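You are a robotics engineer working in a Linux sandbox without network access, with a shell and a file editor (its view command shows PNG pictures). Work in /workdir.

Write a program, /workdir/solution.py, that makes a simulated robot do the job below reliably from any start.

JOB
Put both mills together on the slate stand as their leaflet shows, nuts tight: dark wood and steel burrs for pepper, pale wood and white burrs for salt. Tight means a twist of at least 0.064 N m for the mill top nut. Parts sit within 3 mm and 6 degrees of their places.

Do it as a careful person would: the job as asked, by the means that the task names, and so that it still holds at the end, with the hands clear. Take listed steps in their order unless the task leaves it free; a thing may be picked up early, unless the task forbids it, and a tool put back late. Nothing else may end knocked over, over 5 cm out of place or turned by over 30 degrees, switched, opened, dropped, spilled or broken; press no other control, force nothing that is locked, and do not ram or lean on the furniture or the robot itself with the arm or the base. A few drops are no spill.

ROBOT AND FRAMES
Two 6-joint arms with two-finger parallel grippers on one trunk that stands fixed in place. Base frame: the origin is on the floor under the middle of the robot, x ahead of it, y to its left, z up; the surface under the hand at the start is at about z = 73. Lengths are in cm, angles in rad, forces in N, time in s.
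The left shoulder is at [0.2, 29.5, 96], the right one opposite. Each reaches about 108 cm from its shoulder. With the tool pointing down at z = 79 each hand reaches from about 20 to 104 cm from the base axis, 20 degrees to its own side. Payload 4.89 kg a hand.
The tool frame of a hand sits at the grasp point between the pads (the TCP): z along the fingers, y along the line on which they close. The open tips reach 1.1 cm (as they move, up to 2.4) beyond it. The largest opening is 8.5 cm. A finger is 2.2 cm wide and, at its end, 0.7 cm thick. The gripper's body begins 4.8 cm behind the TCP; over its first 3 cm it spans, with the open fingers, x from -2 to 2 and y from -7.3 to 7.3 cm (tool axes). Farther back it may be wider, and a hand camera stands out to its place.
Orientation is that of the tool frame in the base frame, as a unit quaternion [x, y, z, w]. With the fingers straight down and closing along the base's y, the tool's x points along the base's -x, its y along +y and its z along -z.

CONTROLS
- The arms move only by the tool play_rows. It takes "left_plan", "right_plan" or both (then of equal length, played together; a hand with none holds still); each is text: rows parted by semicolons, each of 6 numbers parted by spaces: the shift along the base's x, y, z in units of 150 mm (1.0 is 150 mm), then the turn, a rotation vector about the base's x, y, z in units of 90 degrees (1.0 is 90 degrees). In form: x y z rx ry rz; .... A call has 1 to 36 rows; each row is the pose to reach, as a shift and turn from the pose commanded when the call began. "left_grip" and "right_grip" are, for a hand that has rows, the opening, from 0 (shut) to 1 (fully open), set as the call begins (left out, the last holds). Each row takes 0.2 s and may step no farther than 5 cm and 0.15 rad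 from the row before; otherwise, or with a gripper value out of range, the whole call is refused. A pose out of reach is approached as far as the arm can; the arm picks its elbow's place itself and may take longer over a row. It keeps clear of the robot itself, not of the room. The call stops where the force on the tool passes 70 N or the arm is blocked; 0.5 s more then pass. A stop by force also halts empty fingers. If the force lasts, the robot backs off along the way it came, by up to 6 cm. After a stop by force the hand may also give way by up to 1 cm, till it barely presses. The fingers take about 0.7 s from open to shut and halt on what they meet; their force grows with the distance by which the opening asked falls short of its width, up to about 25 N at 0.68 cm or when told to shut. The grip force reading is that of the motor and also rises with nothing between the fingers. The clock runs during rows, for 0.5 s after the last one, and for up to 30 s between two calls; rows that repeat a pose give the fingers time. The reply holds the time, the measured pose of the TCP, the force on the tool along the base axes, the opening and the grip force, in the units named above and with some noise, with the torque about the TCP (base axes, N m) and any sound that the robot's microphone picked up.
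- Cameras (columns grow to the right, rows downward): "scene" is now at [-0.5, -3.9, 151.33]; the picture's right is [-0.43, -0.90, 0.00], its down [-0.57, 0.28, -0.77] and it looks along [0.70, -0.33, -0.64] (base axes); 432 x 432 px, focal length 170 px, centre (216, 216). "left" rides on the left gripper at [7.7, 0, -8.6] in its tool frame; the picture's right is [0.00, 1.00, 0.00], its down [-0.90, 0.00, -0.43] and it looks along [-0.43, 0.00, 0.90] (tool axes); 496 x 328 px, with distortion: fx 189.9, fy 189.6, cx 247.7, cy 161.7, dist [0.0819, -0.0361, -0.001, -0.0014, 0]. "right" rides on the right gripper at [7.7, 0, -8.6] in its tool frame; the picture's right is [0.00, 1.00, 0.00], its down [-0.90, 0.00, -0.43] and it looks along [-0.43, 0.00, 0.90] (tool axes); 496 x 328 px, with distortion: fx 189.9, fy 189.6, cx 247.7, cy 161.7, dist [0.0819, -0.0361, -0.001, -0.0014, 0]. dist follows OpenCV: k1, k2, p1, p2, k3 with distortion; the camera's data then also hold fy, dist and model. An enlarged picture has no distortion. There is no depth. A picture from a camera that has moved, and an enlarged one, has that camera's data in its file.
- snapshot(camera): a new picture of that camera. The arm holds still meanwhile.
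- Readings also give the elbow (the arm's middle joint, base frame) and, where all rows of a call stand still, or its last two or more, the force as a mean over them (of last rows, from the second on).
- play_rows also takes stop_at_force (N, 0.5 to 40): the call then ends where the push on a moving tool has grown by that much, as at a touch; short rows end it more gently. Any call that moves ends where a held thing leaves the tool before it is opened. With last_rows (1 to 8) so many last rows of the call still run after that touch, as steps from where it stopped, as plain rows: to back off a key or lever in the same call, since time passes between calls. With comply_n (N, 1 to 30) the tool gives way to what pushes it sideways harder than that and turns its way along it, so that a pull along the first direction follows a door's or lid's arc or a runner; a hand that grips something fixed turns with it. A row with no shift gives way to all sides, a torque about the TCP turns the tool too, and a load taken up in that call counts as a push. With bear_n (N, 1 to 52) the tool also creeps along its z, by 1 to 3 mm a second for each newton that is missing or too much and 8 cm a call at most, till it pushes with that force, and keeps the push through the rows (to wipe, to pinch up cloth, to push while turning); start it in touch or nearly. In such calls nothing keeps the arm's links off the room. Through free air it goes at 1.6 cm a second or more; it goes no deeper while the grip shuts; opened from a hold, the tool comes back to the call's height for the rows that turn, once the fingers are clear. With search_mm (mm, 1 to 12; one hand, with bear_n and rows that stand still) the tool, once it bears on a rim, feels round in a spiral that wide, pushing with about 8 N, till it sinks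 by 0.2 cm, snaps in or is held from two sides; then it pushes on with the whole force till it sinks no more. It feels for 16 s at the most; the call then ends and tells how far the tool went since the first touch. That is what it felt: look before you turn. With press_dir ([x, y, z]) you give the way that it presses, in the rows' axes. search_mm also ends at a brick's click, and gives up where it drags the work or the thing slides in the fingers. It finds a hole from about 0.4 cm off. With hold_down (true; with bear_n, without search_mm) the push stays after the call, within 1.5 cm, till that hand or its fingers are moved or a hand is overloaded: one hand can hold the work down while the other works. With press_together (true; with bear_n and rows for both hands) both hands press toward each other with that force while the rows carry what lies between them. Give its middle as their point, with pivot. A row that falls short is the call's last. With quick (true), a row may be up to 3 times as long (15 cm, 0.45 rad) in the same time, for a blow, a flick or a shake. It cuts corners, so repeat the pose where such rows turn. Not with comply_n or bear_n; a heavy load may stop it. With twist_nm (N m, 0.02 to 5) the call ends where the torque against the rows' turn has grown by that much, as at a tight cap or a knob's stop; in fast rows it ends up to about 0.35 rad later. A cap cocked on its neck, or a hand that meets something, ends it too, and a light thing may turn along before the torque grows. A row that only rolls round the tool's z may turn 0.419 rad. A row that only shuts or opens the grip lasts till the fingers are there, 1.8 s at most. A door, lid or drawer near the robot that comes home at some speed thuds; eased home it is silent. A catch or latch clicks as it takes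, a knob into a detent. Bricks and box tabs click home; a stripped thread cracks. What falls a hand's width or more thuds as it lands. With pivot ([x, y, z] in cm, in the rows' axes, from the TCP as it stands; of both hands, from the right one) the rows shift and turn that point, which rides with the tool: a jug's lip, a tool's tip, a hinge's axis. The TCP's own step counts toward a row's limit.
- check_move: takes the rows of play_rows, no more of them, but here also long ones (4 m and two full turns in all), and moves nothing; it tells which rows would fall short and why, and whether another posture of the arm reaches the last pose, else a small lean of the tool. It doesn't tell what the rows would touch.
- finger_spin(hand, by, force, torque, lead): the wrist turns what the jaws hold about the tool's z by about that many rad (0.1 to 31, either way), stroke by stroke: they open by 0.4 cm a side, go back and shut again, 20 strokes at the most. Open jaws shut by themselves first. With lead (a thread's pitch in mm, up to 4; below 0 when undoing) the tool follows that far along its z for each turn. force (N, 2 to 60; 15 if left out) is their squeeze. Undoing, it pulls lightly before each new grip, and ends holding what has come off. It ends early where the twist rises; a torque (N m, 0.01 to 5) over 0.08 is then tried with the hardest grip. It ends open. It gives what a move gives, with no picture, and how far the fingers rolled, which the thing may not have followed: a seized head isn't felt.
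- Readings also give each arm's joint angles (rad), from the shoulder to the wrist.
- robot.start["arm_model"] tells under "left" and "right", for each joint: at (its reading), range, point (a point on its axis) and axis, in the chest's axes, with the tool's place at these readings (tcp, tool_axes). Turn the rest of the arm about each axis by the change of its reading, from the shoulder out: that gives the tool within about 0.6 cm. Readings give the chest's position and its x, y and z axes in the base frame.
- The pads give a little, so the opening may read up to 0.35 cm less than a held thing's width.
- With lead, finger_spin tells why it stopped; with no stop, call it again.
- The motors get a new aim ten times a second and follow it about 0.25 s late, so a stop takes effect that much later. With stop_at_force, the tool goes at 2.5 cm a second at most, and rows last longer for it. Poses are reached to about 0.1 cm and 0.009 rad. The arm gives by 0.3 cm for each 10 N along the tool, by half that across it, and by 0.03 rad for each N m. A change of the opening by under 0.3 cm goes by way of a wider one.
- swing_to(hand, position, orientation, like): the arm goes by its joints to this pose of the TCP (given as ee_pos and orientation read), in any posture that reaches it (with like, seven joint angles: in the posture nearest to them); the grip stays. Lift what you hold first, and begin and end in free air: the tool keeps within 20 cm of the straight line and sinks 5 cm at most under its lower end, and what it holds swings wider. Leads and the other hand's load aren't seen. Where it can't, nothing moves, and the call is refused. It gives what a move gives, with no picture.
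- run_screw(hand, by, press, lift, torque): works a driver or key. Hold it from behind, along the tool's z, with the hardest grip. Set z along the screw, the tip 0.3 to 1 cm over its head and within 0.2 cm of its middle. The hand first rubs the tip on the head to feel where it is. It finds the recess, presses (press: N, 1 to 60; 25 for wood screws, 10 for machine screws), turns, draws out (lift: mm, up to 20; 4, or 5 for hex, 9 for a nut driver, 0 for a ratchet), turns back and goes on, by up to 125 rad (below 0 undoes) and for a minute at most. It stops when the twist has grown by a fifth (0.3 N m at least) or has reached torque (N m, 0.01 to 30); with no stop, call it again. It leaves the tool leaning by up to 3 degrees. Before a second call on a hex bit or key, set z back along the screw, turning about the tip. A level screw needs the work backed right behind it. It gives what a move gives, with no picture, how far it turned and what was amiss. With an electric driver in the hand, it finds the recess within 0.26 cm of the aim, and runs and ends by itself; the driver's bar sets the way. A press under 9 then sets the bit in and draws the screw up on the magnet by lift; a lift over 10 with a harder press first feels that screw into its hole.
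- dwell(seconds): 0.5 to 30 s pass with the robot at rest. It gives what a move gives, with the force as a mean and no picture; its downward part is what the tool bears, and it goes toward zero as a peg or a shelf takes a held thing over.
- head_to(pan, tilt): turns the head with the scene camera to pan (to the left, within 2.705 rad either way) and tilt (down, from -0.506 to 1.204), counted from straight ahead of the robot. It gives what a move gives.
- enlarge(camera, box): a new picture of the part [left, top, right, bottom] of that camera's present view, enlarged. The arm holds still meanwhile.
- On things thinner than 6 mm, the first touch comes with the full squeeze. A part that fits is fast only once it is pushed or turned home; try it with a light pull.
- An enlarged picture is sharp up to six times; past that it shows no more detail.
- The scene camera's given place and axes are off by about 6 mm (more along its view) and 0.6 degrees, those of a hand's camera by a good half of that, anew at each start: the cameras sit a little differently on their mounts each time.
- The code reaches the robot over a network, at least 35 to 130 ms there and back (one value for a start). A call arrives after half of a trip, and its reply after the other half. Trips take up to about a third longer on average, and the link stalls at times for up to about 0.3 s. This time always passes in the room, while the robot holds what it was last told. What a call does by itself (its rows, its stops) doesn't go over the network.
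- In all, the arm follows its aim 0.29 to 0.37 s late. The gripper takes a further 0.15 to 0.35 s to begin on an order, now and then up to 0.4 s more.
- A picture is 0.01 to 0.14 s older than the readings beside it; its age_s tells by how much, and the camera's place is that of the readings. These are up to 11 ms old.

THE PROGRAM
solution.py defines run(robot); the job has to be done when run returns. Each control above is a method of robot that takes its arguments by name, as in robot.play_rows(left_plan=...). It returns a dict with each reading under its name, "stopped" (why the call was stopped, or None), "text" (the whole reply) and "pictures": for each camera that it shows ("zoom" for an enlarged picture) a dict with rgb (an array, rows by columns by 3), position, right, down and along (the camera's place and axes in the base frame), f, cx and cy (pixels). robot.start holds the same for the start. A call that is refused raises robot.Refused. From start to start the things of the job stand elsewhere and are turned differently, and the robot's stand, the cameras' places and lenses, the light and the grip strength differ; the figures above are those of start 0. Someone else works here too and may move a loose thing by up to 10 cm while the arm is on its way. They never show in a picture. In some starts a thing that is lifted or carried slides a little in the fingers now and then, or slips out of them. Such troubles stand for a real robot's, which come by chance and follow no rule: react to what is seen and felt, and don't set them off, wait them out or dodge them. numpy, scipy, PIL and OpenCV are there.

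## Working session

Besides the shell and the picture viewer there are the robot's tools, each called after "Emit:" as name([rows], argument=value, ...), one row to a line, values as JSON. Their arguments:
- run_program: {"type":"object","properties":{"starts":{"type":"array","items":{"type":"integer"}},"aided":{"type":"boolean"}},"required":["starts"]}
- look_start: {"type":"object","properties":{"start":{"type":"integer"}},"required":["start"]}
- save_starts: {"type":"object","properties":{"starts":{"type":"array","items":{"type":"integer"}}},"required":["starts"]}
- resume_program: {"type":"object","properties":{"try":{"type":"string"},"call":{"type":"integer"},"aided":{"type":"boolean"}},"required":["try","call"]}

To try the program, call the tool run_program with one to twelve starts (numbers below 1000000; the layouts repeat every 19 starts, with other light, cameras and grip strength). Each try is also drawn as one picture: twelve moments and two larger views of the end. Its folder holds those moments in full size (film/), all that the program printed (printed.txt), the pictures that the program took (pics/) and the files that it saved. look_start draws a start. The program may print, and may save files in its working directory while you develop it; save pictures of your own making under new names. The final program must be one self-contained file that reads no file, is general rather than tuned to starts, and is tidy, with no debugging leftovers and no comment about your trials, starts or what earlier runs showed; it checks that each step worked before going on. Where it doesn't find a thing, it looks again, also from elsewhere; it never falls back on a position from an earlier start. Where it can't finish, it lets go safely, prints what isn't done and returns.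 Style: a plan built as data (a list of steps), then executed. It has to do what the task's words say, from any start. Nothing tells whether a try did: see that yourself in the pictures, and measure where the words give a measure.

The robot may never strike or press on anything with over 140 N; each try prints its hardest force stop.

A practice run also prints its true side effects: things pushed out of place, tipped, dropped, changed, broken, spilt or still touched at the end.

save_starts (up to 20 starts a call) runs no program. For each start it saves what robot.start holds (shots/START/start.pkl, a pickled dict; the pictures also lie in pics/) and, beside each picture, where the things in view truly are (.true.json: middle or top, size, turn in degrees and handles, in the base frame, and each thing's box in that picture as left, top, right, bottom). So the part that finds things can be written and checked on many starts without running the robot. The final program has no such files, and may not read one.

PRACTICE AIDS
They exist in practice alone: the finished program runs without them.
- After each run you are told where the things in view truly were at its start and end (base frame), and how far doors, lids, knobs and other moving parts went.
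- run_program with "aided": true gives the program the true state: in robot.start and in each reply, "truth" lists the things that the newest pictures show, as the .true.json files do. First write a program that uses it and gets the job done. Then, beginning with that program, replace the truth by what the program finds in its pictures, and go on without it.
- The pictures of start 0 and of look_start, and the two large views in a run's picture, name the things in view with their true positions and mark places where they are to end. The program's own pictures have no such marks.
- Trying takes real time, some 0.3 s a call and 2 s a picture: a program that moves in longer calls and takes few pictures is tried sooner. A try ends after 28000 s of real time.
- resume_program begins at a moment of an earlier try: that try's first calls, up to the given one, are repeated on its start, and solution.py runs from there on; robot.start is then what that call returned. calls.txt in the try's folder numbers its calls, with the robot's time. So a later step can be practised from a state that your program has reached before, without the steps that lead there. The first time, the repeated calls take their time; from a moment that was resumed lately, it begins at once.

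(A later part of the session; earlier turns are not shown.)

```bash
cd /workdir && cat src/g_job.py
```

```text
# ---------------------------------------------------------------- the job

MILLS = {  # the boss of each, and its parts in the leaflet's order
    "pepper": (-1, [FOOT_RING, STEEL_SHAFT, STEEL_RING, BURR_SPRING, DARK_BODY, TOP_BEARING, DARK_HEAD, TOP_NUT]),
    "salt": (1, [FOOT_RING, WHITE_SHAFT, WHITE_RING, BURR_SPRING, PALE_BODY, TOP_BEARING, PALE_HEAD, TOP_NUT]),
}
LEFT_PARK = np.array([40.0, 52.0, 108.0])
TILES = [[u, v, u + 156, v + 103] for v in (0, 85) for u in (22, 170, 318)]
# Two sets of poses (x, y, z, and yaw and tilt in degrees) from which the whole table is seen.
OVERVIEW = [(42, -30, 111, 0, 0), (60, -30, 111, 0, 0), (78, -30, 111, 0, -10), (78, -2, 111, 0, -10),
            (60, -2, 111, 0, 0), (42, -2, 111, 0, 0)]
CROSS_VIEW = [(38, -16, 107, 0, 8), (50, -42, 107, -80, 0), (80, -40, 108, -60, -8), (74, -16, 107, 0, 0),
              (74, 8, 107, 70, 0), (48, 8, 107, 85, 0)]
ROUNDS = [(OVERVIEW, 0.9), (CROSS_VIEW, 0.8), (OVERVIEW, 0.6)]  # with the least merit that is worth a close look
NUDGES = [(0, 0), (0.18, 0), (-0.18, 0), (0, 0.15), (0, -0.15), (0.36, 0), (-0.36, 0)]  # where a part does not enter
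TWIST = 0.1      # N m
ATTEMPTS = 14    # at one step
PATIENCE = 3600  # s for the whole job


class Job:
    def __init__(self, robot):
        self.robot = robot
        self.hand = Hand(robot)
        self.bench = Bench(MILLS.values())
        self.chance = np.random.default_rng(0)
        self.troubles = 0      # in the present step
        self.last_seen = None  # the part that was last looked at from nearby

    # ------------------------------------------------ moving and looking

    def travel(self, goal):
        hand = self.hand
        for corner in route(hand.pose, goal, hand.width, self.bench.solids(), hand.load):
            hand.move(corner)

    def tour(self, point, size, wishes, subjects=()):
        """Visit poses that show a point; things at the places of the subjects are not taken to hide it."""
        hand, things = self.hand, self.bench.solids()
        bearing = np.arctan2(*(point - SHOULDER)[1::-1]) + min(0.2 * self.troubles, 0.6) * self.chance.uniform(-1, 1)
        wishes = [(bearing + rad(yaw), rad(elevation), distance) for yaw, elevation, distance in wishes]
        blinds = [thing for thing in things if all(flat_distance(thing.origin, s.origin) > 0.5 for s in subjects)]
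        poses = sorted(viewpoints(point, size, wishes, things, blinds, hand.width), key=lambda pose: pose[3])
        if poses and hand.pose[3] > (poses[0][3] + poses[-1][3]) / 2:
            poses.reverse()
        for pose in poses:
            self.travel(pose)
            yield

    def close_ups(self, thing, elevation, border, subjects=()):
        """Pictures of a thing from nearby, from one side and then from another."""
        point, size = thing.middle, max(thing.shape.radius, thing.shape.height / 2)
        for _ in self.tour(point, size, [(yaw, elevation, 18 + size) for yaw in (40, -40)], [thing, *subjects]):
            yield self.hand.picture(point, size + border)

    def examine(self, part):
        self.bench.inspect(part, list(self.close_ups(part, 52, 2.2)))
        self.last_seen = part

    def open_wide(self):
        """Rise above the mills and open the fingers, so that they hide little."""
        hand = self.hand
        hand.move(shifted(hand.pose, UP * max(TABLE + ROD_TIP + 8 - hand.place[2], 0)))
        hand.grip(8.5)

    def photograph_table(self, stations):
        self.open_wide()
        pictures = []
        for x, y, z, yaw, tilt in stations:
            self.travel(np.array([x, y, z, rad(yaw), rad(tilt)]))
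            pictures += [self.hand.enlarge(box) for box in TILES]
        return pictures

    def photograph_around(self, point):
        self.open_wide()
        point = np.r_[point[:2], TABLE + 1]
        return [self.hand.picture(point, 13) for _ in self.tour(point, 3, [(-55, 62, 38), (0, 88, 38), (55, 62, 38)])]

    def measure_stand(self):
        """Take the stand's exact place; while it is bare, also the error of the camera's mount."""
        hand, bench, stand = self.hand, self.bench, self.bench.stand
        wishes = [(-75, 60, 30), (-35, 48, 38), (0, 85, 29), (25, 50, 36), (70, 60, 30)]
        views = self.tour(stand.at(z=BOSS_TOP), 5, wishes, [stand])
        if any(bench.fitted.values()):
            pictures = [hand.picture(stand.at(z=STAND_TOP), 10) for _ in views]
            stand.put(*refine(STAND, stand.origin, stand.frame, pictures, FLAT + [swing(UP, 8)], 0.45, 0.15)[:2], True)
        else:
            hand.mount = bench.calibrate([(hand.picture(bench.boss(side), 3), side) for _ in views for side in bench.fitted])

    def search(self, pictures, least):
        """Bring what is known into line with new pictures, and look closely at what they leave in doubt."""
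        bench = self.bench
        if bench.gone(bench.stand, pictures) and bench.find_stand(pictures):
            self.measure_stand()
        for thing in bench.holders + bench.loose:
            if bench.gone(thing, pictures):
                thing.lose()
        bench.find_holders(pictures)
        for batch in bench.propose(pictures, least):
            for part, worth in sorted(batch, key=lambda entry: entry[0].origin[1]):
                if self.troubles or worth < 1.2 or part.axis[2] < 0.99 or part.origin[2] > TABLE + 1:
                    self.examine(part)

    def find(self, kind, side):
        """Look for lost parts of a kind: round their last places, then over the whole table.

        Returns a part that turns out to have fallen into its place."""
        bench = self.bench
        parts = [part for part in bench.loose if part.kind is kind]
        for part in parts:
            if not part.sure and part.origin is not None:
                place = part.middle
                self.search(self.photograph_around(place), 0.8)
                if not part.sure and flat_distance(place, bench.boss(side)) < 3 and self.seated(part, side):
                    return part
        for number, (stations, least) in enumerate(ROUNDS):
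            if (any if number else all)(part.sure for part in parts):
                return None
            self.search(self.photograph_table(stations), least)
        if not any(part.sure for part in parts):
            raise Lost(f"the {kind.name} is nowhere to be seen")

    def seated(self, part, side):
        """Whether a part is in its place on a mill. If it is only near that place, this is noted in the part."""
        bench, kind, shape = self.bench, part.kind, part.shape
        seat, pictures = Thing(shape, bench.boss(side, kind.seat), bench.stand.frame, kind), []
        for picture in self.close_ups(seat, 42, 1.5, [bench.stand]):
            pictures.append(picture)
            ways = [slide(UP)] if shape.speckled else [slide(UP), slide(picture.axes[:, 0])]
            origin, _, score = refine(shape, seat.origin, seat.frame, pictures, ways, 0.9, 0.15, 0.03)
            print("dbg glance", kind.name, (origin - seat.origin).round(2), round(score, 2))
            if score > 0.18 if shape.speckled else score > 0.36 and np.abs(origin - seat.origin).max() < 0.2:
                return True
        if shape.speckled:
            return False
        origin, frame, _ = refine(shape, seat.origin + 0.3 * UP, seat.frame, pictures, SPACE, (0.4, 0.4, 0.8), 0.2, 0.03)
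        origin, frame, score = refine(shape, origin, frame, pictures, all_ways(shape, frame), 0.16, 0.08, 0.015)
        miss = Thing(shape, origin, frame).middle - seat.middle
        print("dbg seated", kind.name, miss.round(2), round(score, 2), round(np.degrees(angle_between(frame[:, 2], UP)), 1))
        if score < 0.26:
            return False
        if np.hypot(*miss[:2]) < 0.35 and abs(miss[2]) < 0.25 and angle_between(frame[:, 2], UP) < rad(7):
            return True
        part.put(origin, frame, exact=True)
        self.last_seen = part
        return False

    # ------------------------------------------------ taking and putting

    def best(self, options, ending):
        """The grasp that costs least together with its ending. After troubles, others get their chance."""
        least, chosen = np.inf, None
        for grasp in sorted(options, key=lambda grasp: grasp.cost):
            if grasp.cost < least:
                total = grasp.cost + ending(grasp)[0] + self.chance.uniform(0, 0.3 * max(self.troubles - 1, 0))
                least, chosen = (total, grasp) if total < least else (least, chosen)
        return chosen

    def choose(self, kind, seat):
        """A grasp with which a part of this kind can go to its seat; failing that, one that helps toward it.

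        Returns the grasp and whether it is of the first sort."""
        bench = self.bench
        parts = [part for part in bench.loose if part.sure and part.kind is kind]
        parts = [part for part in parts if bench.on_mill(part)] or parts
        covers = [other for part in parts for other in bench.standing_on(part)]
        options = [grasp for part in parts if not bench.standing_on(part) for grasp in grasps(part, bench.solids())]
        direct = [grasp for grasp in options if abs(pitch_of(grasp.load)) < (rad(2) if kind is TOP_NUT else STEEPEST)]
        grasp = self.best(direct, lambda grasp: release(grasp.load, seat, bench.solids([grasp.part])))
        if grasp:
            return grasp, True
        if not options:
            others = covers or [other for part in parts for other in in_the_way(part, bench)]
            options = [grasp for other in others for grasp in grasps(other, bench.solids())]

        def ending(grasp):
            things = bench.solids([grasp.part])
            return setting_down(grasp.load, free_spot(grasp.part.middle, things), things)

        grasp = self.best(options, ending)
        if not grasp:
            for part in parts:
                part.lose()
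            raise Stuck(f"the fingers cannot get at the {kind.name}")
        return grasp, False

    def take(self, grasp):
        hand, bench, part, kind = self.hand, self.bench, grasp.part, grasp.part.kind
        self.travel(shifted(grasp.pose, BACK * grasp.back))
        hand.grip(kind.width + GAPE)
        exact, origin = part.exact, part.origin
        part.lose()
        if part is not self.last_seen:
            size = max(part.shape.radius, part.shape.height / 2)
            origin = bench.sighted(part, [hand.picture(part.middle, size + 1.5)], 0.3 if exact else 0.7)
            if origin is None:
                raise Stuck(f"the {kind.name} is no longer where it was")
        if not exact:
            grasp.pose, part.origin = shifted(grasp.pose, origin - part.origin), origin
        self.last_seen = None
        near = shifted(grasp.pose, 0.6 * grasp.back)
        if hand.feel(near, 6, 0.5):
            raise Stuck(f"something is in the way to the {kind.name}")
        hand.aim(near)
        hand.feel(grasp.pose, 6, 0.2)
        hand.grip(kind.width - (0.4 if kind is BURR_SPRING else 0.7))
        if not hand.holds(kind):
            raise Stuck(f"the fingers missed the {kind.name}")
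        hand.load = Thing(part.shape, (part.origin - hand.place) @ hand.frame * (1, 0, 1), hand.frame.T @ part.frame, kind)
        hand.part = part
        self.look_at_load("taken")
        rise = TABLE + ROD_TIP + 1 - part.origin[2] if bench.on_mill(part) else LIFT
        if hand.feel(shifted(grasp.pose, rise * UP), 12, 0.5):
            hand.grip(kind.width + GAPE)
            raise Stuck(f"the {kind.name} does not come up")

    def look_at_load(self, when):
        held = self.hand.carried()
        self.hand.picture(held.middle, max(held.shape.radius, held.shape.height / 2) + 0.8)

    def let_go(self):
        hand = self.hand
        hand.grip(hand.width + GAPE)
        hand.move(shifted(hand.pose, LIFT * UP))

    def set_down(self):
        """Put the held part on a free spot of the table, and see how it has come to rest."""
        hand, things = self.hand, self.bench.solids()
        near = hand.place + min(4 * self.troubles, 12) * heading(self.chance.uniform(0, 2 * np.pi))
        cost, pose = setting_down(hand.load, free_spot(near, things), things)
        if not np.isfinite(cost):
            raise Stuck(f"there is no room to put the {hand.load.kind.name} down")
        self.travel(shifted(pose, LIFT * UP))
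        hand.feel(pose, 4)
        part, held = hand.part, hand.carried()
        self.let_go()
        frame = min(attitudes(part.kind), key=lambda frame: angle_between(frame[:, 2], held.axis))
        part.put(resting(part.shape, frame, np.r_[held.middle[:2], TABLE]), frame)
        self.examine(part)

    def insert(self, side):
        """Lower the held part onto its mill, as far as the fingers can take it."""
        hand, bench = self.hand, self.bench
        kind, seat = hand.load.kind, bench.boss(side, hand.load.kind.seat)
        yaws, twists = YAWS[::3], [0]
        if kind.shape is SHAFT:
            square = np.arctan2(*(frames_of(np.r_[0, 0, 0, 0, pitch_of(hand.load)]) @ hand.load.frame)[1::-1, 0])
            yaws = wrap(bench.stand.yaw - square, np.pi / 2) + np.pi / 2 * np.arange(-2, 3)
            twists = rad([0, 11, -11, 22, -22, 33, -33, 45])
        cost, low = release(hand.load, seat, bench.solids(), yaws)
        if not np.isfinite(cost):
            raise Stuck(f"there is no room to put the {kind.name} on")
        rise = (low[:3] + frames_of(low) @ hand.load.origin - seat)[2]
        mouth = TABLE + (BOSS_TOP, FOOT_RING.seat + FOOT.height, ROD_TIP)[min(len(bench.fitted[side]), 2)] - seat[2]
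        self.travel(shifted(low, UP * (mouth + 2 - rise)))
        self.look_at_load("hover")
        for (along, across), twist in itertools.product(NUDGES[:3 if len(twists) > 1 else None], twists):
            yaw = low[3] + twist
            spot = seat + turn(UP, yaw) @ (along, across, 0)
            above, goal = (poses_at(spot + UP * height, hand.load.origin, yaw, low[4])[0]
                           for height in (mouth + 0.4, rise if rise > 0.1 else -0.2))
            hand.move(above)
            hand.aim(above, hand.load.origin)
            touched = hand.feel(goal, *((3, 0.08) if kind is TOP_NUT else (5, 0.2)))
            left = hand.carried().origin[2] - seat[2]
            print("ins", kind.name, side, "rise", round(rise, 2), "left", round(left, 2), touched, np.degrees(low[3:]).round(), along, across, twist)
            if not touched or left < max(kind.fall, 0.45):
                return
            hand.feel(shifted(hand.pose, UP * (above[2] - hand.place[2])), 12, 0.5)
        hand.move(shifted(above, 1.6 * UP))
        raise Stuck(f"the {kind.name} does not go on")

    def loosen(self, nut, side):
        """Come down round a nut that is on its rod but not home, and turn it back a little."""
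        hand = self.hand
        pose = np.r_[self.bench.boss(side)[:2], nut.origin[2] + TOP_NUT.reach + tip_reach(TOP_NUT.width), 0, 0]
        self.travel(shifted(pose, LIFT * UP))
        hand.grip(TOP_NUT.width + GAPE)
        nut.lose()
        hand.feel(pose, 6)
        hand.read(self.robot.finger_spin(hand="right", by=-5, force=25, lead=-1.0))

    def screw(self, side):
        """Turn down the nut between the fingers, keeping it over its boss. Tells whether it has become tight."""
        hand = self.hand
        hand.load = None
        for _ in range(5):
            hand.read(self.robot.finger_spin(hand="right", by=25, force=25, torque=TWIST, lead=1.0))
            if hand.stopped:
                return "twist" in hand.stopped
            hand.aim(np.r_[self.bench.boss(side)[:2], hand.place[2], hand.pose[3], 0], 1.5 * UP)
        return False

    # ------------------------------------------------ the steps; each tells whether it is done

    def park_left_hand(self):
        place = np.array(self.hand.reply["left_ee_pos"], float)
        count = int(np.linalg.norm(LEFT_PARK - place) / 3) + 2
        rows = [row((LEFT_PARK - place) * min(k / count, 1)) for k in range(1, count + 3)]
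        self.hand.read(self.robot.play_rows(left_plan="; ".join(rows)))
        return np.linalg.norm(self.hand.reply["left_ee_pos"] - LEFT_PARK) < 3

    def survey(self):
        bench = self.bench
        bench.stand.lose()
        pictures = self.photograph_table(OVERVIEW)
        bench.find_room(pictures)
        if not (bench.find_stand(pictures) or bench.find_stand(self.photograph_table(CROSS_VIEW))):
            raise Stuck("the stand is not to be seen")
        self.measure_stand()
        for picture in pictures:
            picture.remount(self.hand.mount)
        bench.find_room(pictures)
        self.search(pictures, 0.9)
        return True

    def fit(self, side, kind):
        bench, hand = self.bench, self.hand
        if hand.load:
            self.set_down()
        part = self.find(kind, side)
        if part:
            if kind is not TOP_NUT:
                return bench.add(part, side)
            part.put(bench.boss(side, kind.seat), PLAIN)
        started = [part for part in bench.loose if part.sure and part.kind is kind is TOP_NUT and bench.on_mill(part)]
        if started and self.troubles % 3:
            part = started[0]
            self.loosen(part, side)
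        else:
            grasp, direct = self.choose(kind, bench.boss(side, kind.seat))
            part = grasp.part
            if grasp.cost > 2.3 and not part.exact:
                self.examine(part)
                return False
            self.take(grasp)
            if not direct:
                return False
            self.insert(side)
        tight = kind is not TOP_NUT or self.screw(side)
        part.origin, part.frame = bench.boss(side, kind.seat), PLAIN
        bench.fitted[side].append(kind)
        try:
            self.let_go()
            seated = self.seated(part, side)
        finally:
            bench.fitted[side].pop()
        if seated and tight:
            return bench.add(part, side)
        raise Stuck(f"the {kind.name} is not {'tight' if seated else 'in its place'}")

    def clear_hands(self):
        if self.hand.load:
            self.set_down()
        self.travel(HOME)
        return True

    def perform(self, step):
        """Try a step until it is done. After a trouble, an empty hand first opens and backs off."""
        self.troubles, shaken = 0, False
        for _ in range(ATTEMPTS):
            try:
                if shaken and not self.hand.load:
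                    self.let_go()
                shaken = False
                if step.action(self, *step.arguments):
                    return
            except (Stuck, self.robot.Refused) as trouble:
                print(f"Trying again: {trouble}.")
                self.troubles, shaken = self.troubles + 1, True
            if self.hand.time > PATIENCE:
                break
        raise Lost("it did not work after many tries")


@dataclass
class Step:
    what: str
    action: object
    arguments: tuple = ()


def make_plan():
    plan = [Step("move the left hand aside", Job.park_left_hand), Step("find the stand and the parts", Job.survey)]
    for layer in range(8):
        plan += [Step(f"fit the {kinds[layer].name} of the {mill} mill", Job.fit, (side, kinds[layer]))
                 for mill, (side, kinds) in MILLS.items()]
    return plan + [Step("take the hand away", Job.clear_hands)]


def run(robot):
    job, plan = Job(robot), make_plan()
    for number, step in enumerate(plan):
        try:
            job.perform(step)
        except Lost as trouble:
            print(f"Could not {step.what}: {trouble}.")
            print("Not done:", "; ".join(undone.what for undone in plan[number:]))
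            with contextlib.suppress(Lost):
                job.perform(plan[-1])
            return
    print("Both mills are together and their nuts are tight.")
```

```bash
cd /workdir && cat src/c_vision.py
```

```text
# ---------------------------------------------------------------- pictures

LOG = np.log(np.arange(256, dtype=np.float32) + 10)
BRIGHT, YELLOW = np.float32([0.33, 0.34, 0.33]), np.float32([1.0, 0.0, -1.0])


def level_of(blur):
    """The step, in half octaves, of a blur in pixels, and by how much an image so blurred can be thinned."""
    level = max(0, int(round(2 * np.log2(max(blur, 1e-3)))))
    return level, 2 ** max((level - 1) // 2, 0)


class Picture:
    """An enlarged picture of the hand camera, placed with the measured error of the camera's mount."""

    def __init__(self, shot, mount):
        self.rgb = np.ascontiguousarray(shot["rgb"])
        self.given_eye = np.array(shot["position"], float)
        self.given_axes = np.array([shot["right"], shot["down"], shot["along"]], float).T
        self.f, self.middle = float(shot["f"]), np.array([shot["cx"], shot["cy"]], float)
        self.size = np.array(self.rgb.shape[1::-1])
        self.fields = {}
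        self.cover = None
        self.remount(mount)

    def remount(self, mount):
        self.eye = self.given_eye + self.given_axes @ mount[:3]
        self.axes = self.given_axes @ Rotation.from_rotvec(mount[3:]).as_matrix()

    def local(self, points):
        return (points - self.eye) @ self.axes

    def pixels(self, local):
        return local[..., :2] * (self.f / np.maximum(local[..., 2:], 1.0)) + self.middle

    def project(self, points):
        local = self.local(points)
        return self.pixels(local), local[..., 2]

    def holds(self, pixels, border=2):
        u, v = pixels[..., 0], pixels[..., 1]
        right, bottom = (float(n - 1 - border) for n in self.size)
        return (u > border) & (v > border) & (u < right) & (v < bottom)

    def ray(self, pixel):
        return unit(self.axes @ np.append((pixel - self.middle) / self.f, 1.0))

    def hidden_by(self, things):
        """A mask of what these things hide."""
        mask = np.zeros(self.rgb.shape[:2], np.uint8)
        for thing in things:
            pixels, depth = self.project(thing.origin + thing.shape.hull() @ thing.frame.T)
            if (depth > 8).any():
                corners = cv2.convexHull(pixels[depth > 8].astype(np.int32))
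                cv2.fillConvexPoly(mask, corners, 1)
                cv2.polylines(mask, [corners], True, 1, int(0.5 * self.f / depth[depth > 8].mean()) + 1)
        return mask

    def field(self, pixels, blur):
        """Edge directions as doubled angles, of length 1 on a clear edge and 0 on plain ground."""
        level, thin = level_of(blur)
        if level not in self.fields:
            sigma = 2 ** (level / 2)
            fine = max(1.0, 0.4 * sigma)
            smooth = cv2.GaussianBlur(cv2.LUT(self.rgb, LOG), (0, 0), fine)
            gx, gy = (cv2.Sobel(smooth, cv2.CV_32F, *order, scale=fine / 8) for order in ((1, 0), (0, 1)))
            xx, yy, xy = ((a * b) @ BRIGHT for a, b in ((gx, gx), (gy, gy), (gx, gy)))
            steep = np.sqrt(xx + yy)
            around = cv2.GaussianBlur(steep, (0, 0), 2 * fine)
            ridge = (steep - around).clip(0)
            ridge /= ridge + 0.006 + 0.05 * around
            field = np.dstack([xx - yy, 2 * xy]) * (ridge / (xx + yy + 1e-9))[..., None]
            field = cv2.GaussianBlur(field, (0, 0), 0.7 * sigma)[::thin, ::thin] * min(sigma, 2.5) ** 0.5
            self.fields[level] = np.int16(field * 8000)
        return sample(self.fields[level], pixels / thin) / np.float32(8000)

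    def speckle(self, pixels, blur, scale):
        """From 0 on plain ground and on single edges to 1 on patches of detail as fine as a spring's wire."""
        scale, (level, thin) = 2 ** (round(3 * np.log2(scale)) / 3), level_of(blur)
        if (scale, "sharp") not in self.fields:
            grey, fine = cv2.LUT(self.rgb, LOG) @ BRIGHT, max(0.6, 0.02 * scale)
            detail = (cv2.GaussianBlur(grey, (0, 0), fine) - cv2.GaussianBlur(grey, (0, 0), 2.2 * fine)) ** 2
            detail = cv2.GaussianBlur(detail, (0, 0), 1.4 * fine)
            noise = np.clip(12 * float(np.median(detail[::4, ::4])), 0.024 ** 2, 0.04 ** 2)
            detail = np.uint8(255 * detail / (detail + noise))
            for operation, radius in ((cv2.MORPH_CLOSE, 0.16), (cv2.MORPH_OPEN, 0.36)):
                disc = cv2.getStructuringElement(cv2.MORPH_ELLIPSE, (2 * round(radius * scale) + 1,) * 2)
                detail = cv2.morphologyEx(detail, operation, disc)
            self.fields[scale, "sharp"] = detail
        if (scale, level) not in self.fields:
            blurred = cv2.GaussianBlur(self.fields[scale, "sharp"], (0, 0), 0.7 * 2 ** (level / 2))
            self.fields[scale, level] = blurred[::thin, ::thin].copy()
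        return sample(self.fields[scale, level], pixels / thin) / np.float32(255)


def sample(image, pixels):
    """The image's values at a table of pixels."""
    return cv2.remap(image, np.asarray(pixels, np.float32), None, cv2.INTER_LINEAR)


def match(shape, origin, frame, pictures, shifts, spins=None, blur=0.06):
    """For each shift and spin of a shape, how well its edges lie on those of the pictures (1 at best)."""
    total, weight, whole = np.zeros((len(shifts), 2)), np.zeros((len(shifts), 2)), 1e-6
    turns = None if spins is None else Rotation.from_rotvec(spins).as_matrix() - np.eye(3)
    edges = {}
    for picture in pictures:
        eye = tuple(picture.eye)
        if eye not in edges:
            edges[eye] = shape.edges(origin, frame, picture.eye, 40 if blur < 0.15 else 24)
        points, along, strength = edges[eye]
        local = picture.local(points)
        if len(points) == 0 or local[:, 2].min() < 3:
            continue
        scale = picture.f / local[:, 2].mean()
        line = picture.pixels(local + along @ picture.axes) - picture.pixels(local)
        length = np.hypot(*line.T)
        angle = 2 * np.arctan2(line[:, 1], line[:, 0]).astype(np.float32)
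        share = (strength * length / scale).astype(np.float32)
        moved = np.float32(local.T)[:, None] + np.float32(shifts @ picture.axes).T[..., None]
        if spins is not None:
            moved += (np.float32(picture.axes.T @ turns) @ np.float32(points - origin).T).transpose(1, 0, 2)
        zoom = picture.f / np.maximum(moved[2], 1)
        pixels = cv2.merge([moved[k] * zoom + float(picture.middle[k]) for k in (0, 1)])
        inside = picture.holds(pixels)
        if not inside.any():
            continue
        if picture.cover is not None:
            inside &= sample(picture.cover, pixels) == 0
        if shape.speckled:
            inside &= (inside.mean(1) > 0.6)[:, None]
            seen = picture.speckle(pixels, blur * scale, scale)
        else:
            seen = picture.field(pixels, blur * scale)
            seen = -seen[..., 0] * np.cos(angle) - seen[..., 1] * np.sin(angle)
        shares = np.c_[share, -share].clip(0)
        total += (seen * inside) @ shares
        weight += inside.astype(np.float32) @ shares
        whole = np.maximum(whole, shares.sum(0))
    return total / np.maximum(weight, 0.7 * whole) @ (1, -1)


def slide(direction):
    return np.r_[direction, 0, 0, 0]


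def swing(axis, lever, arm=(0, 0, 0)):
    """A turn that moves things by 1 cm at the lever's length, about a point at arm from the origin."""
    return np.r_[np.cross(arm, axis), axis] / lever


FLAT = [slide([1, 0, 0]), slide([0, 1, 0])]
SPACE = FLAT + [slide(UP)]


def refine(shape, origin, frame, pictures, free, span=0.4, step=0.2, finest=0.012):
    """Move a shape in the free ways till it fits the pictures best. Returns origin, frame and match."""
    free = np.array(free, float)
    reach = np.broadcast_to(np.ceil(np.asarray(span) / step), len(free))
    while step > finest:
        moves = grid(*(np.arange(-n, n + 1) for n in reach)) * step @ free
        spins = moves[:, 3:] if free[:, 3:].any() else None
        best = moves[np.argmax(match(shape, origin, frame, pictures, moves[:, :3], spins, max(0.8 * step, 0.04)))]
        origin, frame = origin + best[:3], turn(best[3:], 1) @ frame
        reach, step = np.full(len(free), 2 if len(free) < 5 else 1), step / 2
    return origin, frame, float(match(shape, origin, frame, pictures, np.zeros((1, 3)))[0])


def showing(pictures, point, margin=0.0):
    """The pictures that show a point, or come within margin of it."""
    places = ((picture, *picture.project(point)) for picture in pictures)
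    return [picture for picture, pixel, depth in places if depth > 4 and picture.holds(pixel, -margin * picture.f / depth)]


def tones(picture, points, middle, clear):
    """Brightness, redness and yellowness of points, as logarithms against the table round about."""
    around = np.array([np.r_[middle[:2], TABLE] + (clear + out) * heading(a)
                       for a in np.linspace(0, 2 * np.pi, 24, endpoint=False) for out in (1, 2, 3.5, 5)])
    values = []
    for these in (points, around):
        pixels = picture.project(these)[0]
        red, green, blue = LOG[sample(picture.rgb, pixels[None])[0].T]
        values.append(np.where(picture.holds(pixels)[:, None], np.c_[green, red - green, green - blue], np.nan))
    if np.isnan(values[1]).all():
        return values[0] * np.nan
    return values[0] - np.nanmedian(values[1], 0)


MAP_STEP = 0.3
MAP = np.stack(np.meshgrid(np.arange(15, 120, MAP_STEP), np.arange(-90, 42, MAP_STEP), indexing="ij"), -1)


def plan_slopes(pictures, height, colour):
    """A map of a level plane: along x and y, how steeply a mix of colours rises there."""
    points = np.dstack([MAP, np.full(MAP.shape[:2], height)])
    total, count = np.zeros(MAP.shape, np.float32), np.zeros(MAP.shape[:2], np.float32)
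    for picture in pictures:
        pixels, depth = picture.project(points)
        inside = picture.holds(pixels, 7) & (depth > 4)
        plan = sample(cv2.GaussianBlur(cv2.LUT(picture.rgb, LOG) @ colour, (0, 0), 2.5), pixels.clip(-9, 9999))
        total += np.tanh(np.dstack(np.gradient(plan)) / 0.07) * inside[..., None]
        count += inside
    return total / np.maximum(count, 1)[..., None]


def plan_search(outline, slopes, yaws, count=3, where=None):
    """The best places (x, y, yaw, match) for a level outline along whose right side the colour is higher."""
    best, best_yaw = np.full(MAP.shape[:2], -1, np.float32), np.zeros(MAP.shape[:2])
    half = int(np.abs(np.hypot(*outline.points[:, :2].T)).max() / MAP_STEP) + 2
    for yaw in yaws:
        frame = turn(UP, yaw)
        cells = np.round((outline.points @ frame.T)[:, :2] / MAP_STEP).astype(int) + half
        kernel = np.zeros((2 * half + 1, 2 * half + 1, 2), np.float32)
        np.add.at(kernel, tuple(cells.T), np.cross(outline.along @ frame.T, UP)[:, :2])
        score = sum(cv2.filter2D(slopes[..., k], -1, kernel[..., k], borderType=cv2.BORDER_CONSTANT) for k in (0, 1))
        score /= np.linalg.norm(outline.along, axis=1).sum()
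        best_yaw[score > best] = yaw
        best = np.maximum(best, score)
    if where is not None:
        best[~where] = -1
    found = []
    for _ in range(count):
        cell = np.unravel_index(np.argmax(best), best.shape)
        found.append((*MAP[cell], best_yaw[cell], float(best[cell])))
        best[np.linalg.norm(MAP - MAP[cell], axis=2) < 3] = -1
    return found
```

```bash
cd /workdir && cat src/d_scene.py
```

```text
# ---------------------------------------------------------------- things on the table

@dataclass(frozen=True, eq=False)
class Kind:
    """A kind of part. Heights on the part count from its bottom, the seat from the table."""

    name: str
    shape: Turned
    colour: tuple        # ranges of brightness, redness and yellowness against the table
    width: float         # across which it is gripped
    band: tuple          # the heights between which it has that width
    reach: float         # the fingers must stay above this height when it goes home
    seat: float          # where its bottom ends up
    rests: tuple         # the leans in degrees, other than upright, at which it can lie
    fall: float = 0.3    # it may be let go this far above its seat, to slide home
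    clear: float = 0.3   # a match above this is taken for the part


METAL = ((-0.7, 0.7), (-0.12, 0.08), (-0.18, 0.12))
WIRE = ((-1.6, 0.7), (-0.12, 0.1), (-0.18, 0.15))
STEEL = ((-1.4, -0.27), (-0.13, 0.15), (-0.18, 0.17))
WHITE = ((-0.2, 0.9), (-0.12, 0.08), (-0.15, 0.11))
BLACK = ((-2.5, -0.35), (-0.1, 0.07), (-0.14, 0.1))
BRASS = ((-1.1, 0.3), (0.1, 0.4), (0.48, 1.6))
DARK = ((-2.5, -0.55), (0.1, 0.8), (-0.05, 0.25))
PALE = ((-0.5, 0.4), (0.1, 0.3), (0.18, 0.43))

FOOT_RING = Kind("foot ring", FOOT, METAL, 5.0, (0.1, 1.5), 0.3, 2.4, (90, 180))
STEEL_SHAFT, WHITE_SHAFT = (Kind(name + " burr shaft", SHAFT, colour, 0.6, (7.6, 11.0), 7.0, 2.5, (93.3,), clear=0.2)
                            for name, colour in (("steel", STEEL), ("white", WHITE)))
STEEL_RING, WHITE_RING = (Kind(name + " burr ring", RING, colour, 3.6, (0.1, 1.15), 0.0, 3.5, (90, 180), fall=8.0)
                          for name, colour in (("steel", STEEL), ("white", WHITE)))
BURR_SPRING = Kind("spring", SPRING, WIRE, 1.15, (0.7, 2.1), 0.3, 4.7, (90,), fall=7.0, clear=0.42)
DARK_BODY, PALE_BODY = (Kind(name + " body", BODY, colour, 4.77, (6.5, 7.5), 3.0, 4.0, (91, 180), clear=0.25)
                        for name, colour in (("dark", DARK), ("pale", PALE)))
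TOP_BEARING = Kind("top bearing", BEARING, BLACK, 3.2, (0.85, 1.65), 0.8, 10.8, (66, 90, 180))
DARK_HEAD, PALE_HEAD = (Kind(name + " head", HEAD, colour, 4.85, (1.3, 2.3), 0.5, 11.6, (79, 100, 128, 180), clear=0.27)
                        for name, colour in (("dark", DARK), ("pale", PALE)))
TOP_NUT = Kind("top nut", NUT, BRASS, 1.95, (0.1, 1.25), 0.35, 15.0, (90, 160, 180), fall=0.8, clear=0.27)

ROD_TIP = STEEL_SHAFT.seat + SHAFT.height
PLAIN = np.eye(3)


@dataclass(eq=False)
class Thing:
    shape: object
    origin: np.ndarray = None
    frame: np.ndarray = None
    kind: Kind = None
    sure: bool = False    # the pictures show it at this place
    exact: bool = False   # and it has been looked at from nearby

    @property
    def axis(self):
        return self.frame[:, 2]

    @property
    def middle(self):
        return self.origin + self.axis * self.shape.height / 2

    @property
    def yaw(self):
        return float(np.arctan2(self.frame[1, 0], self.frame[0, 0]))

    def at(self, x=0.0, y=0.0, z=0.0):
        return self.origin + self.frame @ (x, y, z)

    def put(self, origin, frame, exact=False):
        self.origin, self.frame, self.sure, self.exact = origin, frame, True, exact

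    def lose(self):
        self.sure = self.exact = False

    def distance(self, points):
        return self.shape.distance((points - self.origin) @ self.frame)


def misfit(kind, origin, frame, pictures):
    """How far the colour of a part, if it were there, lies outside that of its kind."""
    values, areas = [], []
    for picture in pictures:
        points, _, area = kind.shape.surface(origin, frame, picture.eye)
        if kind.shape is SHAFT:
            area = area * (np.abs((points - origin) @ frame[:, 2] - 1.55) < 0.45)
        tone = tones(picture, points, origin, kind.shape.radius)
        seen = ~np.isnan(tone[:, 0]) & (area > 0)
        values.append(tone[seen])
        areas.append(area[seen])
    if not sum(map(len, areas)):
        return 0.0
    low, usual = np.quantile(np.concatenate(values), [0.25, 0.5], axis=0, weights=np.concatenate(areas),
                             method="inverted_cdf")
    tone, ranges = np.r_[low[0], usual[1:]], np.array(kind.colour)
    return float(np.maximum(ranges[:, 0] - tone, tone - ranges[:, 1]).clip(0) @ (1, 3, 2))


def merit(kind, origin, frame, score, pictures):
    """Above 1 where both the edges and the colour speak for the part."""
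    return score / kind.clear * np.exp(-2.5 * misfit(kind, origin, frame, pictures))


def attitudes(kind, upright_only=False):
    """The ways in which a part can rest, as its axes."""
    frames = [] if kind.shape is SHAFT else [PLAIN]
    for lean in () if upright_only else kind.rests:
        count = 1 if lean == 180 else int(12 + 4 * kind.shape.height)
        whole = np.pi if kind.shape is SPRING else 2 * np.pi
        frames += [turn(UP, yaw) @ turn((0, 1, 0), rad(lean)) for yaw in np.arange(0, whole, 2 * np.pi / count)]
    return frames


def resting(shape, frame, spot):
    """The origin of a part that rests with its middle over a spot."""
    axis = frame[:, 2]
    return np.r_[spot[:2] - axis[:2] * shape.height / 2, spot[2] + shape.drop(axis)]


def all_ways(shape, frame):
    """How a part can move, apart from turning about its own axis."""
    lever, arm = max(shape.radius, shape.height / 2), frame[:, 2] * shape.height / 2
    return SPACE + [swing(frame[:, k], lever, arm) for k in (0, 1)]


def rest_ways(shape, frame):
    """How a resting part can move without leaving its support."""
    if abs(frame[2, 2]) > 0.99:
        return FLAT
    return FLAT + [swing(UP, max(shape.radius, shape.height / 2), frame[:, 2] * shape.height / 2)]


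BLOCK = 4.8  # the table is searched in squares of this size
PASSES = [("upright", False), ("lying", False), ("lying", True), ("on top", False), ("on top", True)]


def busy_spots(pictures, spots, speckled, known):
    """The middles of the squares in which all pictures show curved edges of something unknown, busiest first."""
    around = np.c_[grid(*[np.linspace(-0.65 * BLOCK, 0.65 * BLOCK, 9)] * 2), np.ones(81)]
    points = spots[:, None] + around
    least = np.full(points.shape[:2], np.inf)
    for picture in pictures:
        bare = picture.hidden_by(known) == 0
        every = np.float32(np.dstack(np.indices(bare.shape)[::-1]))
        if speckled:
            marks = picture.speckle(every, 1, picture.f / max(picture.eye[2] - TABLE, 10)) * bare
            marks = 0.3 * cv2.GaussianBlur(marks, (0, 0), 5)
        else:
            edges = picture.field(every, 1) * bare[..., None]
            marks = cv2.GaussianBlur(np.linalg.norm(edges, axis=2), (0, 0), 10)
            marks -= np.linalg.norm(cv2.GaussianBlur(edges, (0, 0), 10), axis=2)
        pixels, depth = picture.project(points)
        shown = picture.holds(pixels) & (depth > 4) & (sample(np.uint8(bare), pixels) > 0)
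        least = np.where(shown, np.minimum(least, sample(cv2.dilate(marks, np.ones((21, 21))), pixels)), least)
    busy = np.where(np.isfinite(least), least, 0).max(1)
    return spots[np.argsort(-busy)[:(busy > 0.03).sum()]]


def scan(shape, frames, pictures, spots):
    """Coarse matches (score, origin, frame) of a resting shape in the blocks round the spots, best first."""
    step = 0.48 if len(frames) > 1 and max(shape.radius, shape.height / 2) > 2 else 0.3
    line = np.arange(-BLOCK / 2 - step, BLOCK / 2 + 1.5 * step, step)
    shifts = np.c_[grid(line, line), np.zeros(len(line) ** 2)]
    found = []
    for spot in spots:
        near = showing(pictures, spot + UP * min(shape.radius, shape.height), BLOCK / 2 + shape.radius)
        for frame in frames:
            origin = resting(shape, frame, spot)
            scores = match(shape, origin, frame, near, shifts, None, 0.8 * step).reshape(len(line), -1)
            peaks = (scores >= cv2.dilate(scores, np.ones((5, 5)))) & (scores > 0.12)
            peaks[[0, -1]] = peaks[:, [0, -1]] = False
            found += [(scores.flat[k], origin + shifts[k], frame) for k in np.flatnonzero(peaks)]
    return sorted(found, key=lambda entry: -entry[0])


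class Bench:
    """What is known of the things on the table."""

    def __init__(self, mills):
        self.walls = []
        self.leaflet, self.stand = Thing(LEAFLET), Thing(STAND)
        self.holders = [Thing(HOLDER) for _ in mills]
        self.loose = [Thing(kind.shape, kind=kind) for _, kinds in mills for kind in kinds]
        self.fitted = {side: [] for side, _ in mills}

    def add(self, part, side):
        self.loose.remove(part)
        self.fitted[side].append(part.kind)
        return True

    def on_mill(self, part):
        return any(flat_distance(part.middle, self.boss(side)) < 1.5 for side in self.fitted)

    def standing_on(self, part):
        return [other for other in self.loose if other.sure and other is not part and part.shape is not SHAFT
                and other.middle[2] > part.middle[2] + 0.6 and flat_distance(other.middle, part.middle) < part.shape.radius]

    def boss(self, side, height=BOSS_TOP):
        return self.stand.at(side * BOSS_X, 0, height)

    def mill(self, side):
        """The parts that are already on one boss."""
        return [Thing(kind.shape, self.boss(side, kind.seat), self.stand.frame, kind, True)
                for kind in self.fitted.get(side, [])]

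    def solids(self, but=()):
        things = [*self.walls, self.leaflet, self.stand, *self.holders, *self.loose]
        things += [part for side in self.fitted for part in self.mill(side)]
        return [thing for thing in things if thing.sure and thing not in but]

    def taken(self, shape, origin, frame):
        """Whether a part in this place would be inside something that is known to be there."""
        points = origin + shape.hull(min(0.28, 0.15 * shape.radius)) @ frame.T
        if shape is SHAFT:
            points = points[(points - origin) @ frame[:, 2] > 1.2]
        return any(thing.distance(points).min() < (-0.35 if thing.shape is HOLDER else 0.0) for thing in self.solids())

    def find_room(self, pictures):
        """The leaflet, which stands at the back, and the walls."""
        slopes, fits = plan_slopes(pictures, TABLE, BRIGHT), []
        for x, y, yaw, foot in plan_search(LEAFLET_PLAN, slopes, rad(np.arange(-15, 15.1, 1)), 3, MAP[..., 0] > 50):
            origin, frame, sides = refine(LEAFLET, np.array([x, y, TABLE]), turn(UP, yaw), pictures,
                                          FLAT + [swing(UP, 20)], 0.6, 0.3, 0.05)
            fits.append((foot + sides, origin, frame))
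        self.leaflet.put(*max(fits, key=lambda fit: fit[0])[1:])
        self.walls = []
        for facing, where in ((0, MAP[..., 1] < -45), (np.pi / 2, MAP[..., 0] > self.leaflet.origin[0] + 12)):
            x, y, yaw, score = plan_search(WALL, slopes, facing + rad(np.arange(-4, 4.1, 1)), 1, where)[0]
            if score > 0.35:
                self.walls.append(Thing(WALL, np.array([x, y, TABLE]), turn(UP, yaw), sure=True))

    def find_stand(self, pictures):
        """Tells whether the pictures show the stand at a new place."""
        slopes, fits = plan_slopes(pictures, TABLE + STAND_TOP, BRIGHT), []
        shape = STAND if any(self.fitted.values()) else BARE_STAND
        for x, y, yaw, _ in plan_search(STAND_PLAN, slopes, rad(np.arange(0, 180, 3)), 6):
            near = showing(pictures, np.array([x, y, TABLE]), 10)
            origin, frame, score = refine(shape, np.array([x, y, TABLE]), turn(UP, yaw), near, FLAT + [swing(UP, 8)],
                                          (2.1, 2.1, 0.6), 0.3, 0.03)
            fits += [(score, origin, turned) for turned in (frame, frame @ turn(UP, np.pi))
                     if score > 0.2 and self._label(origin, turned, near) > 0.3]
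        if not fits:
            return False
        _, origin, frame = max(fits, key=lambda fit: fit[0])
        if self.stand.sure and flat_distance(origin + frame[:, 0] * BOSS_X, self.boss(1)) < 0.5:
            return False
        self.stand.put(origin, frame)
        return True

    def calibrate(self, shots):
        """The error of the camera's mount, from pictures of the stand's sockets; they also give its exact place."""
        stand, sights = self.stand, []
        for picture, side in shots:
            origin = refine(BOSS, self.boss(side), stand.frame, [picture], FLAT, 1.5, finest=0.06)[0]
            origin, _, score = refine(SOCKET, origin, stand.frame, [picture], FLAT, 0.08, 0.04, 0.004)
            if score > 0.4:
                sights.append((picture, side, picture.project(origin)[0]))

        def misses(guess):
            mount, middle, yaw = guess[:6], guess[6:9], guess[9]
            found = []
            for picture, side, pixel in sights:
                picture.remount(mount)
                place, depth = picture.project(middle + side * BOSS_X * heading(yaw))
                found += list((place - pixel) * depth / picture.f / 0.01)
            return np.r_[found, mount[:3] / 0.3, mount[3:] / 0.006, (middle[2] - TABLE - BOSS_TOP) / 0.03]

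        fit = least_squares(misses, np.r_[np.zeros(6), stand.at(z=BOSS_TOP), stand.yaw], loss="soft_l1")
        if (np.abs(fit.fun[:2 * len(sights)]).reshape(-1, 2).max(1) < 6).sum() < 7:
            raise Stuck("the sockets of the stand are not clearly seen")
        stand.put(np.r_[fit.x[6:8], TABLE], turn(UP, fit.x[9]), exact=True)
        return fit.x[:6]

    @staticmethod
    def _label(origin, frame, pictures):
        """How much more orange the lettering is at the stand's -x end, where it reads PEPPER, than at the other."""
        words = np.c_[grid(np.linspace(-2.2, 2.2, 30), np.linspace(-4.2, -3.1, 8)), np.full(240, STAND_TOP)]
        ends = []
        for side in (-1, 1):
            points = origin + (words + (side * BOSS_X, 0, 0)) @ frame.T
            warmth = np.concatenate([tones(picture, points, origin, 10)[:, 1:].sum(1) for picture in pictures] + [[]])
            ends.append(np.nanquantile(warmth, 0.85) if np.isfinite(warmth).sum() > 100 else np.nan)
        return float(np.nan_to_num(ends[0] - ends[1]))

    def find_holders(self, pictures):
        if all(holder.sure for holder in self.holders):
            return
        slopes = -plan_slopes(pictures, TABLE + HOLDER_TOP, YELLOW)
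        fits = []
        for x, y, yaw, _ in plan_search(HOLDER_PLAN, slopes, rad(np.arange(0, 180, 4)), 8):
            near = showing(pictures, np.array([x, y, TABLE]), 8)
            origin, frame, score = refine(HOLDER, np.array([x, y, TABLE]), turn(UP, yaw), near, FLAT + [swing(UP, 7)],
                                          (0.6, 0.9, 0.6), 0.3, 0.03)
            rods = [(refine(SHAFT, origin + turned @ (HOLE_X, 0, HOLDER_TOP - 1), PLAIN, near, FLAT, 0.2, 0.2, 0.06)[2],
                     turned) for turned in (frame, frame @ turn(UP, np.pi))]
            fits.append((score, origin, max(rods, key=lambda rod: rod[0])[1]))
        for score, origin, frame in sorted(fits, key=lambda fit: -fit[0]):
            missing = [holder for holder in self.holders if not holder.sure]
            apart = all(holder.distance(origin + UP) > 1.5 for holder in self.holders if holder.sure)
            if missing and apart and score > 0.3:
                missing[0].put(origin, frame)

    @staticmethod
    def sighted(thing, pictures, slack):
        """The origin of a thing, if the pictures show it within slack of where it is thought to be."""
        near = showing(pictures, thing.middle, thing.shape.radius)
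        ways = rest_ways(thing.shape, thing.frame) if thing.kind else FLAT + [swing(UP, 8)]
        origin, frame, score = refine(thing.shape, thing.origin, thing.frame, near, ways, 0.6, 0.15, 0.015)
        worth = merit(thing.kind, origin, frame, score, near) if thing.kind else score / 0.25
        moved = origin + frame[:, 2] * thing.shape.height / 2 - thing.middle
        return origin if worth > 0.8 and np.linalg.norm(moved) < slack else None

    def gone(self, thing, pictures):
        """Whether a thing should show in the pictures, but is not where it was."""
        return thing.sure and len(showing(pictures, thing.middle, -2)) > 1 and self.sighted(thing, pictures, 0.6) is None

    def inspect(self, part, pictures):
        """Settle from close pictures whether a part is there and how it lies."""
        kind, shape, seeds = part.kind, part.shape, [(1.0, part.origin, part.frame)]
        part.lose()
        if shape is not SHAFT or part.axis[2] < 0.99:
            support = np.r_[part.middle[:2], part.origin[2] - shape.drop(part.axis)]
            seeds += scan(shape, attitudes(kind), pictures, [support])
        offers = self._offers(shape, [kind], seeds, pictures, 6, 0.01)
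        if not offers:
            return
        worth, _, origin, frame = max(offers, key=lambda offer: offer[0])
        if not shape.speckled and (worth < 1.4 or abs(frame[2, 2]) < 0.99):
            ways = all_ways(shape, frame)
            askew = refine(shape, *refine(shape, origin, frame, pictures, ways, 0.6, 0.3, 0.1)[:2], pictures, ways, 0.16, 0.08)
            if merit(kind, *askew, pictures) > 1.25 * worth:
                worth, (origin, frame, _) = merit(kind, *askew, pictures), askew
        if worth > 1.0:
            part.put(origin, frame, exact=True)

    def propose(self, pictures, least):
        """Give places to the lost parts, batch by batch, in the likeliest attitudes and places first.

        The caller may look at a batch from nearby; a part that it loses again gets the next best place."""
        table = grid(np.arange(30, 112, BLOCK), np.arange(-82, 36, BLOCK), [TABLE])
        for thing in (self.leaflet, *self.walls):
            table = table[thing.distance(table + 3 * UP) > -1]
        for how, speckled in PASSES:
            missing = [part for part in self.loose if not part.sure and part.shape.speckled == speckled]
            offers = self._search(missing, how, table, pictures) if missing else []
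            offers = [offer for offer in offers if offer[0] > least * (0.8 if speckled else 1.0)]
            while batch := self._accept(missing, offers):
                yield batch

    def _search(self, parts, how, table, pictures):
        if how == "on top":
            spots = [spot for spot in self._tops() if showing(pictures, spot)]
        else:
            spots = busy_spots(pictures, table, parts[0].shape.speckled, self.solids(self.walls))[:12 + 7 * len(parts)]
            for picture in pictures:
                picture.cover = picture.hidden_by(self.solids(self.walls + self.holders))
        offers = []
        for shape in dict.fromkeys(part.shape for part in parts):
            kinds = list(dict.fromkeys(part.kind for part in parts if part.shape is shape))
            seeds = self._sockets() if shape is SHAFT else []
            seeds += scan(shape, attitudes(kinds[0], how == "upright"), pictures, spots)
            offers += self._offers(shape, kinds, seeds, pictures)
        for picture in pictures:
            picture.cover = None
        return sorted(offers, key=lambda offer: -offer[0])

    def _accept(self, parts, offers):
        """Give each lost part its best offer, and strike the offers at that place. Returns (part, merit) for each."""
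        batch = []
        for worth, kind, origin, frame in offers:
            part = next((part for part in parts if part.kind is kind and not part.sure), None)
            if part and not self.taken(kind.shape, origin, frame):
                part.put(origin, frame)
                batch.append((part, worth))
        for part, _ in batch:
            offers[:] = [(worth, kind, origin, frame) for worth, kind, origin, frame in offers if kind is not part.kind
                         or flat_distance(Thing(kind.shape, origin, frame).middle, part.middle) > 1.5]
        return batch

    def _sockets(self):
        return [(1.0, holder.at(HOLE_X, 0, HOLDER_TOP - 1), holder.frame) for holder in self.holders if holder.sure]

    def _tops(self):
        """Spots on top of the things that something may have come to rest on."""
        tops = [part.at(z=part.shape.height) for part in self.loose if part.sure and part.axis[2] > 0.99
                and 1.5 < part.shape.radius]
        tops += [holder.at(x, 0, HOLDER_TOP) for holder in self.holders if holder.sure for x in (-BLOCK, 0, BLOCK)]
        if self.stand.sure:
            tops += [self.stand.at(x * BLOCK, y * BLOCK, STAND_TOP) for x in (-1.5, -0.5, 0.5, 1.5) for y in (-0.5, 0.5)]
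        return np.array(tops).reshape(-1, 3)

    def _offers(self, shape, kinds, seeds, pictures, count=12, finest=0.03):
        offers, tried = [], []
        for _, origin, frame in seeds:
            if len(tried) == count:
                break
            alike = (np.linalg.norm(origin - o) < 0.7 and angle_between(frame[:, 2], f[:, 2]) < 0.5 for o, f in tried)
            if any(alike) or self.taken(shape, origin, frame):
                continue
            tried.append((origin, frame))
            near = showing(pictures, origin + frame[:, 2] * shape.height / 2, shape.radius)
            origin, frame, score = refine(shape, origin, frame, near, rest_ways(shape, frame), 0.3, 0.15, finest)
            score *= 1.08 if frame[2, 2] > 0.99 else 1.0
            offers += [(merit(kind, origin, frame, score, near), kind, origin, frame) for kind in kinds]
        return offers
```

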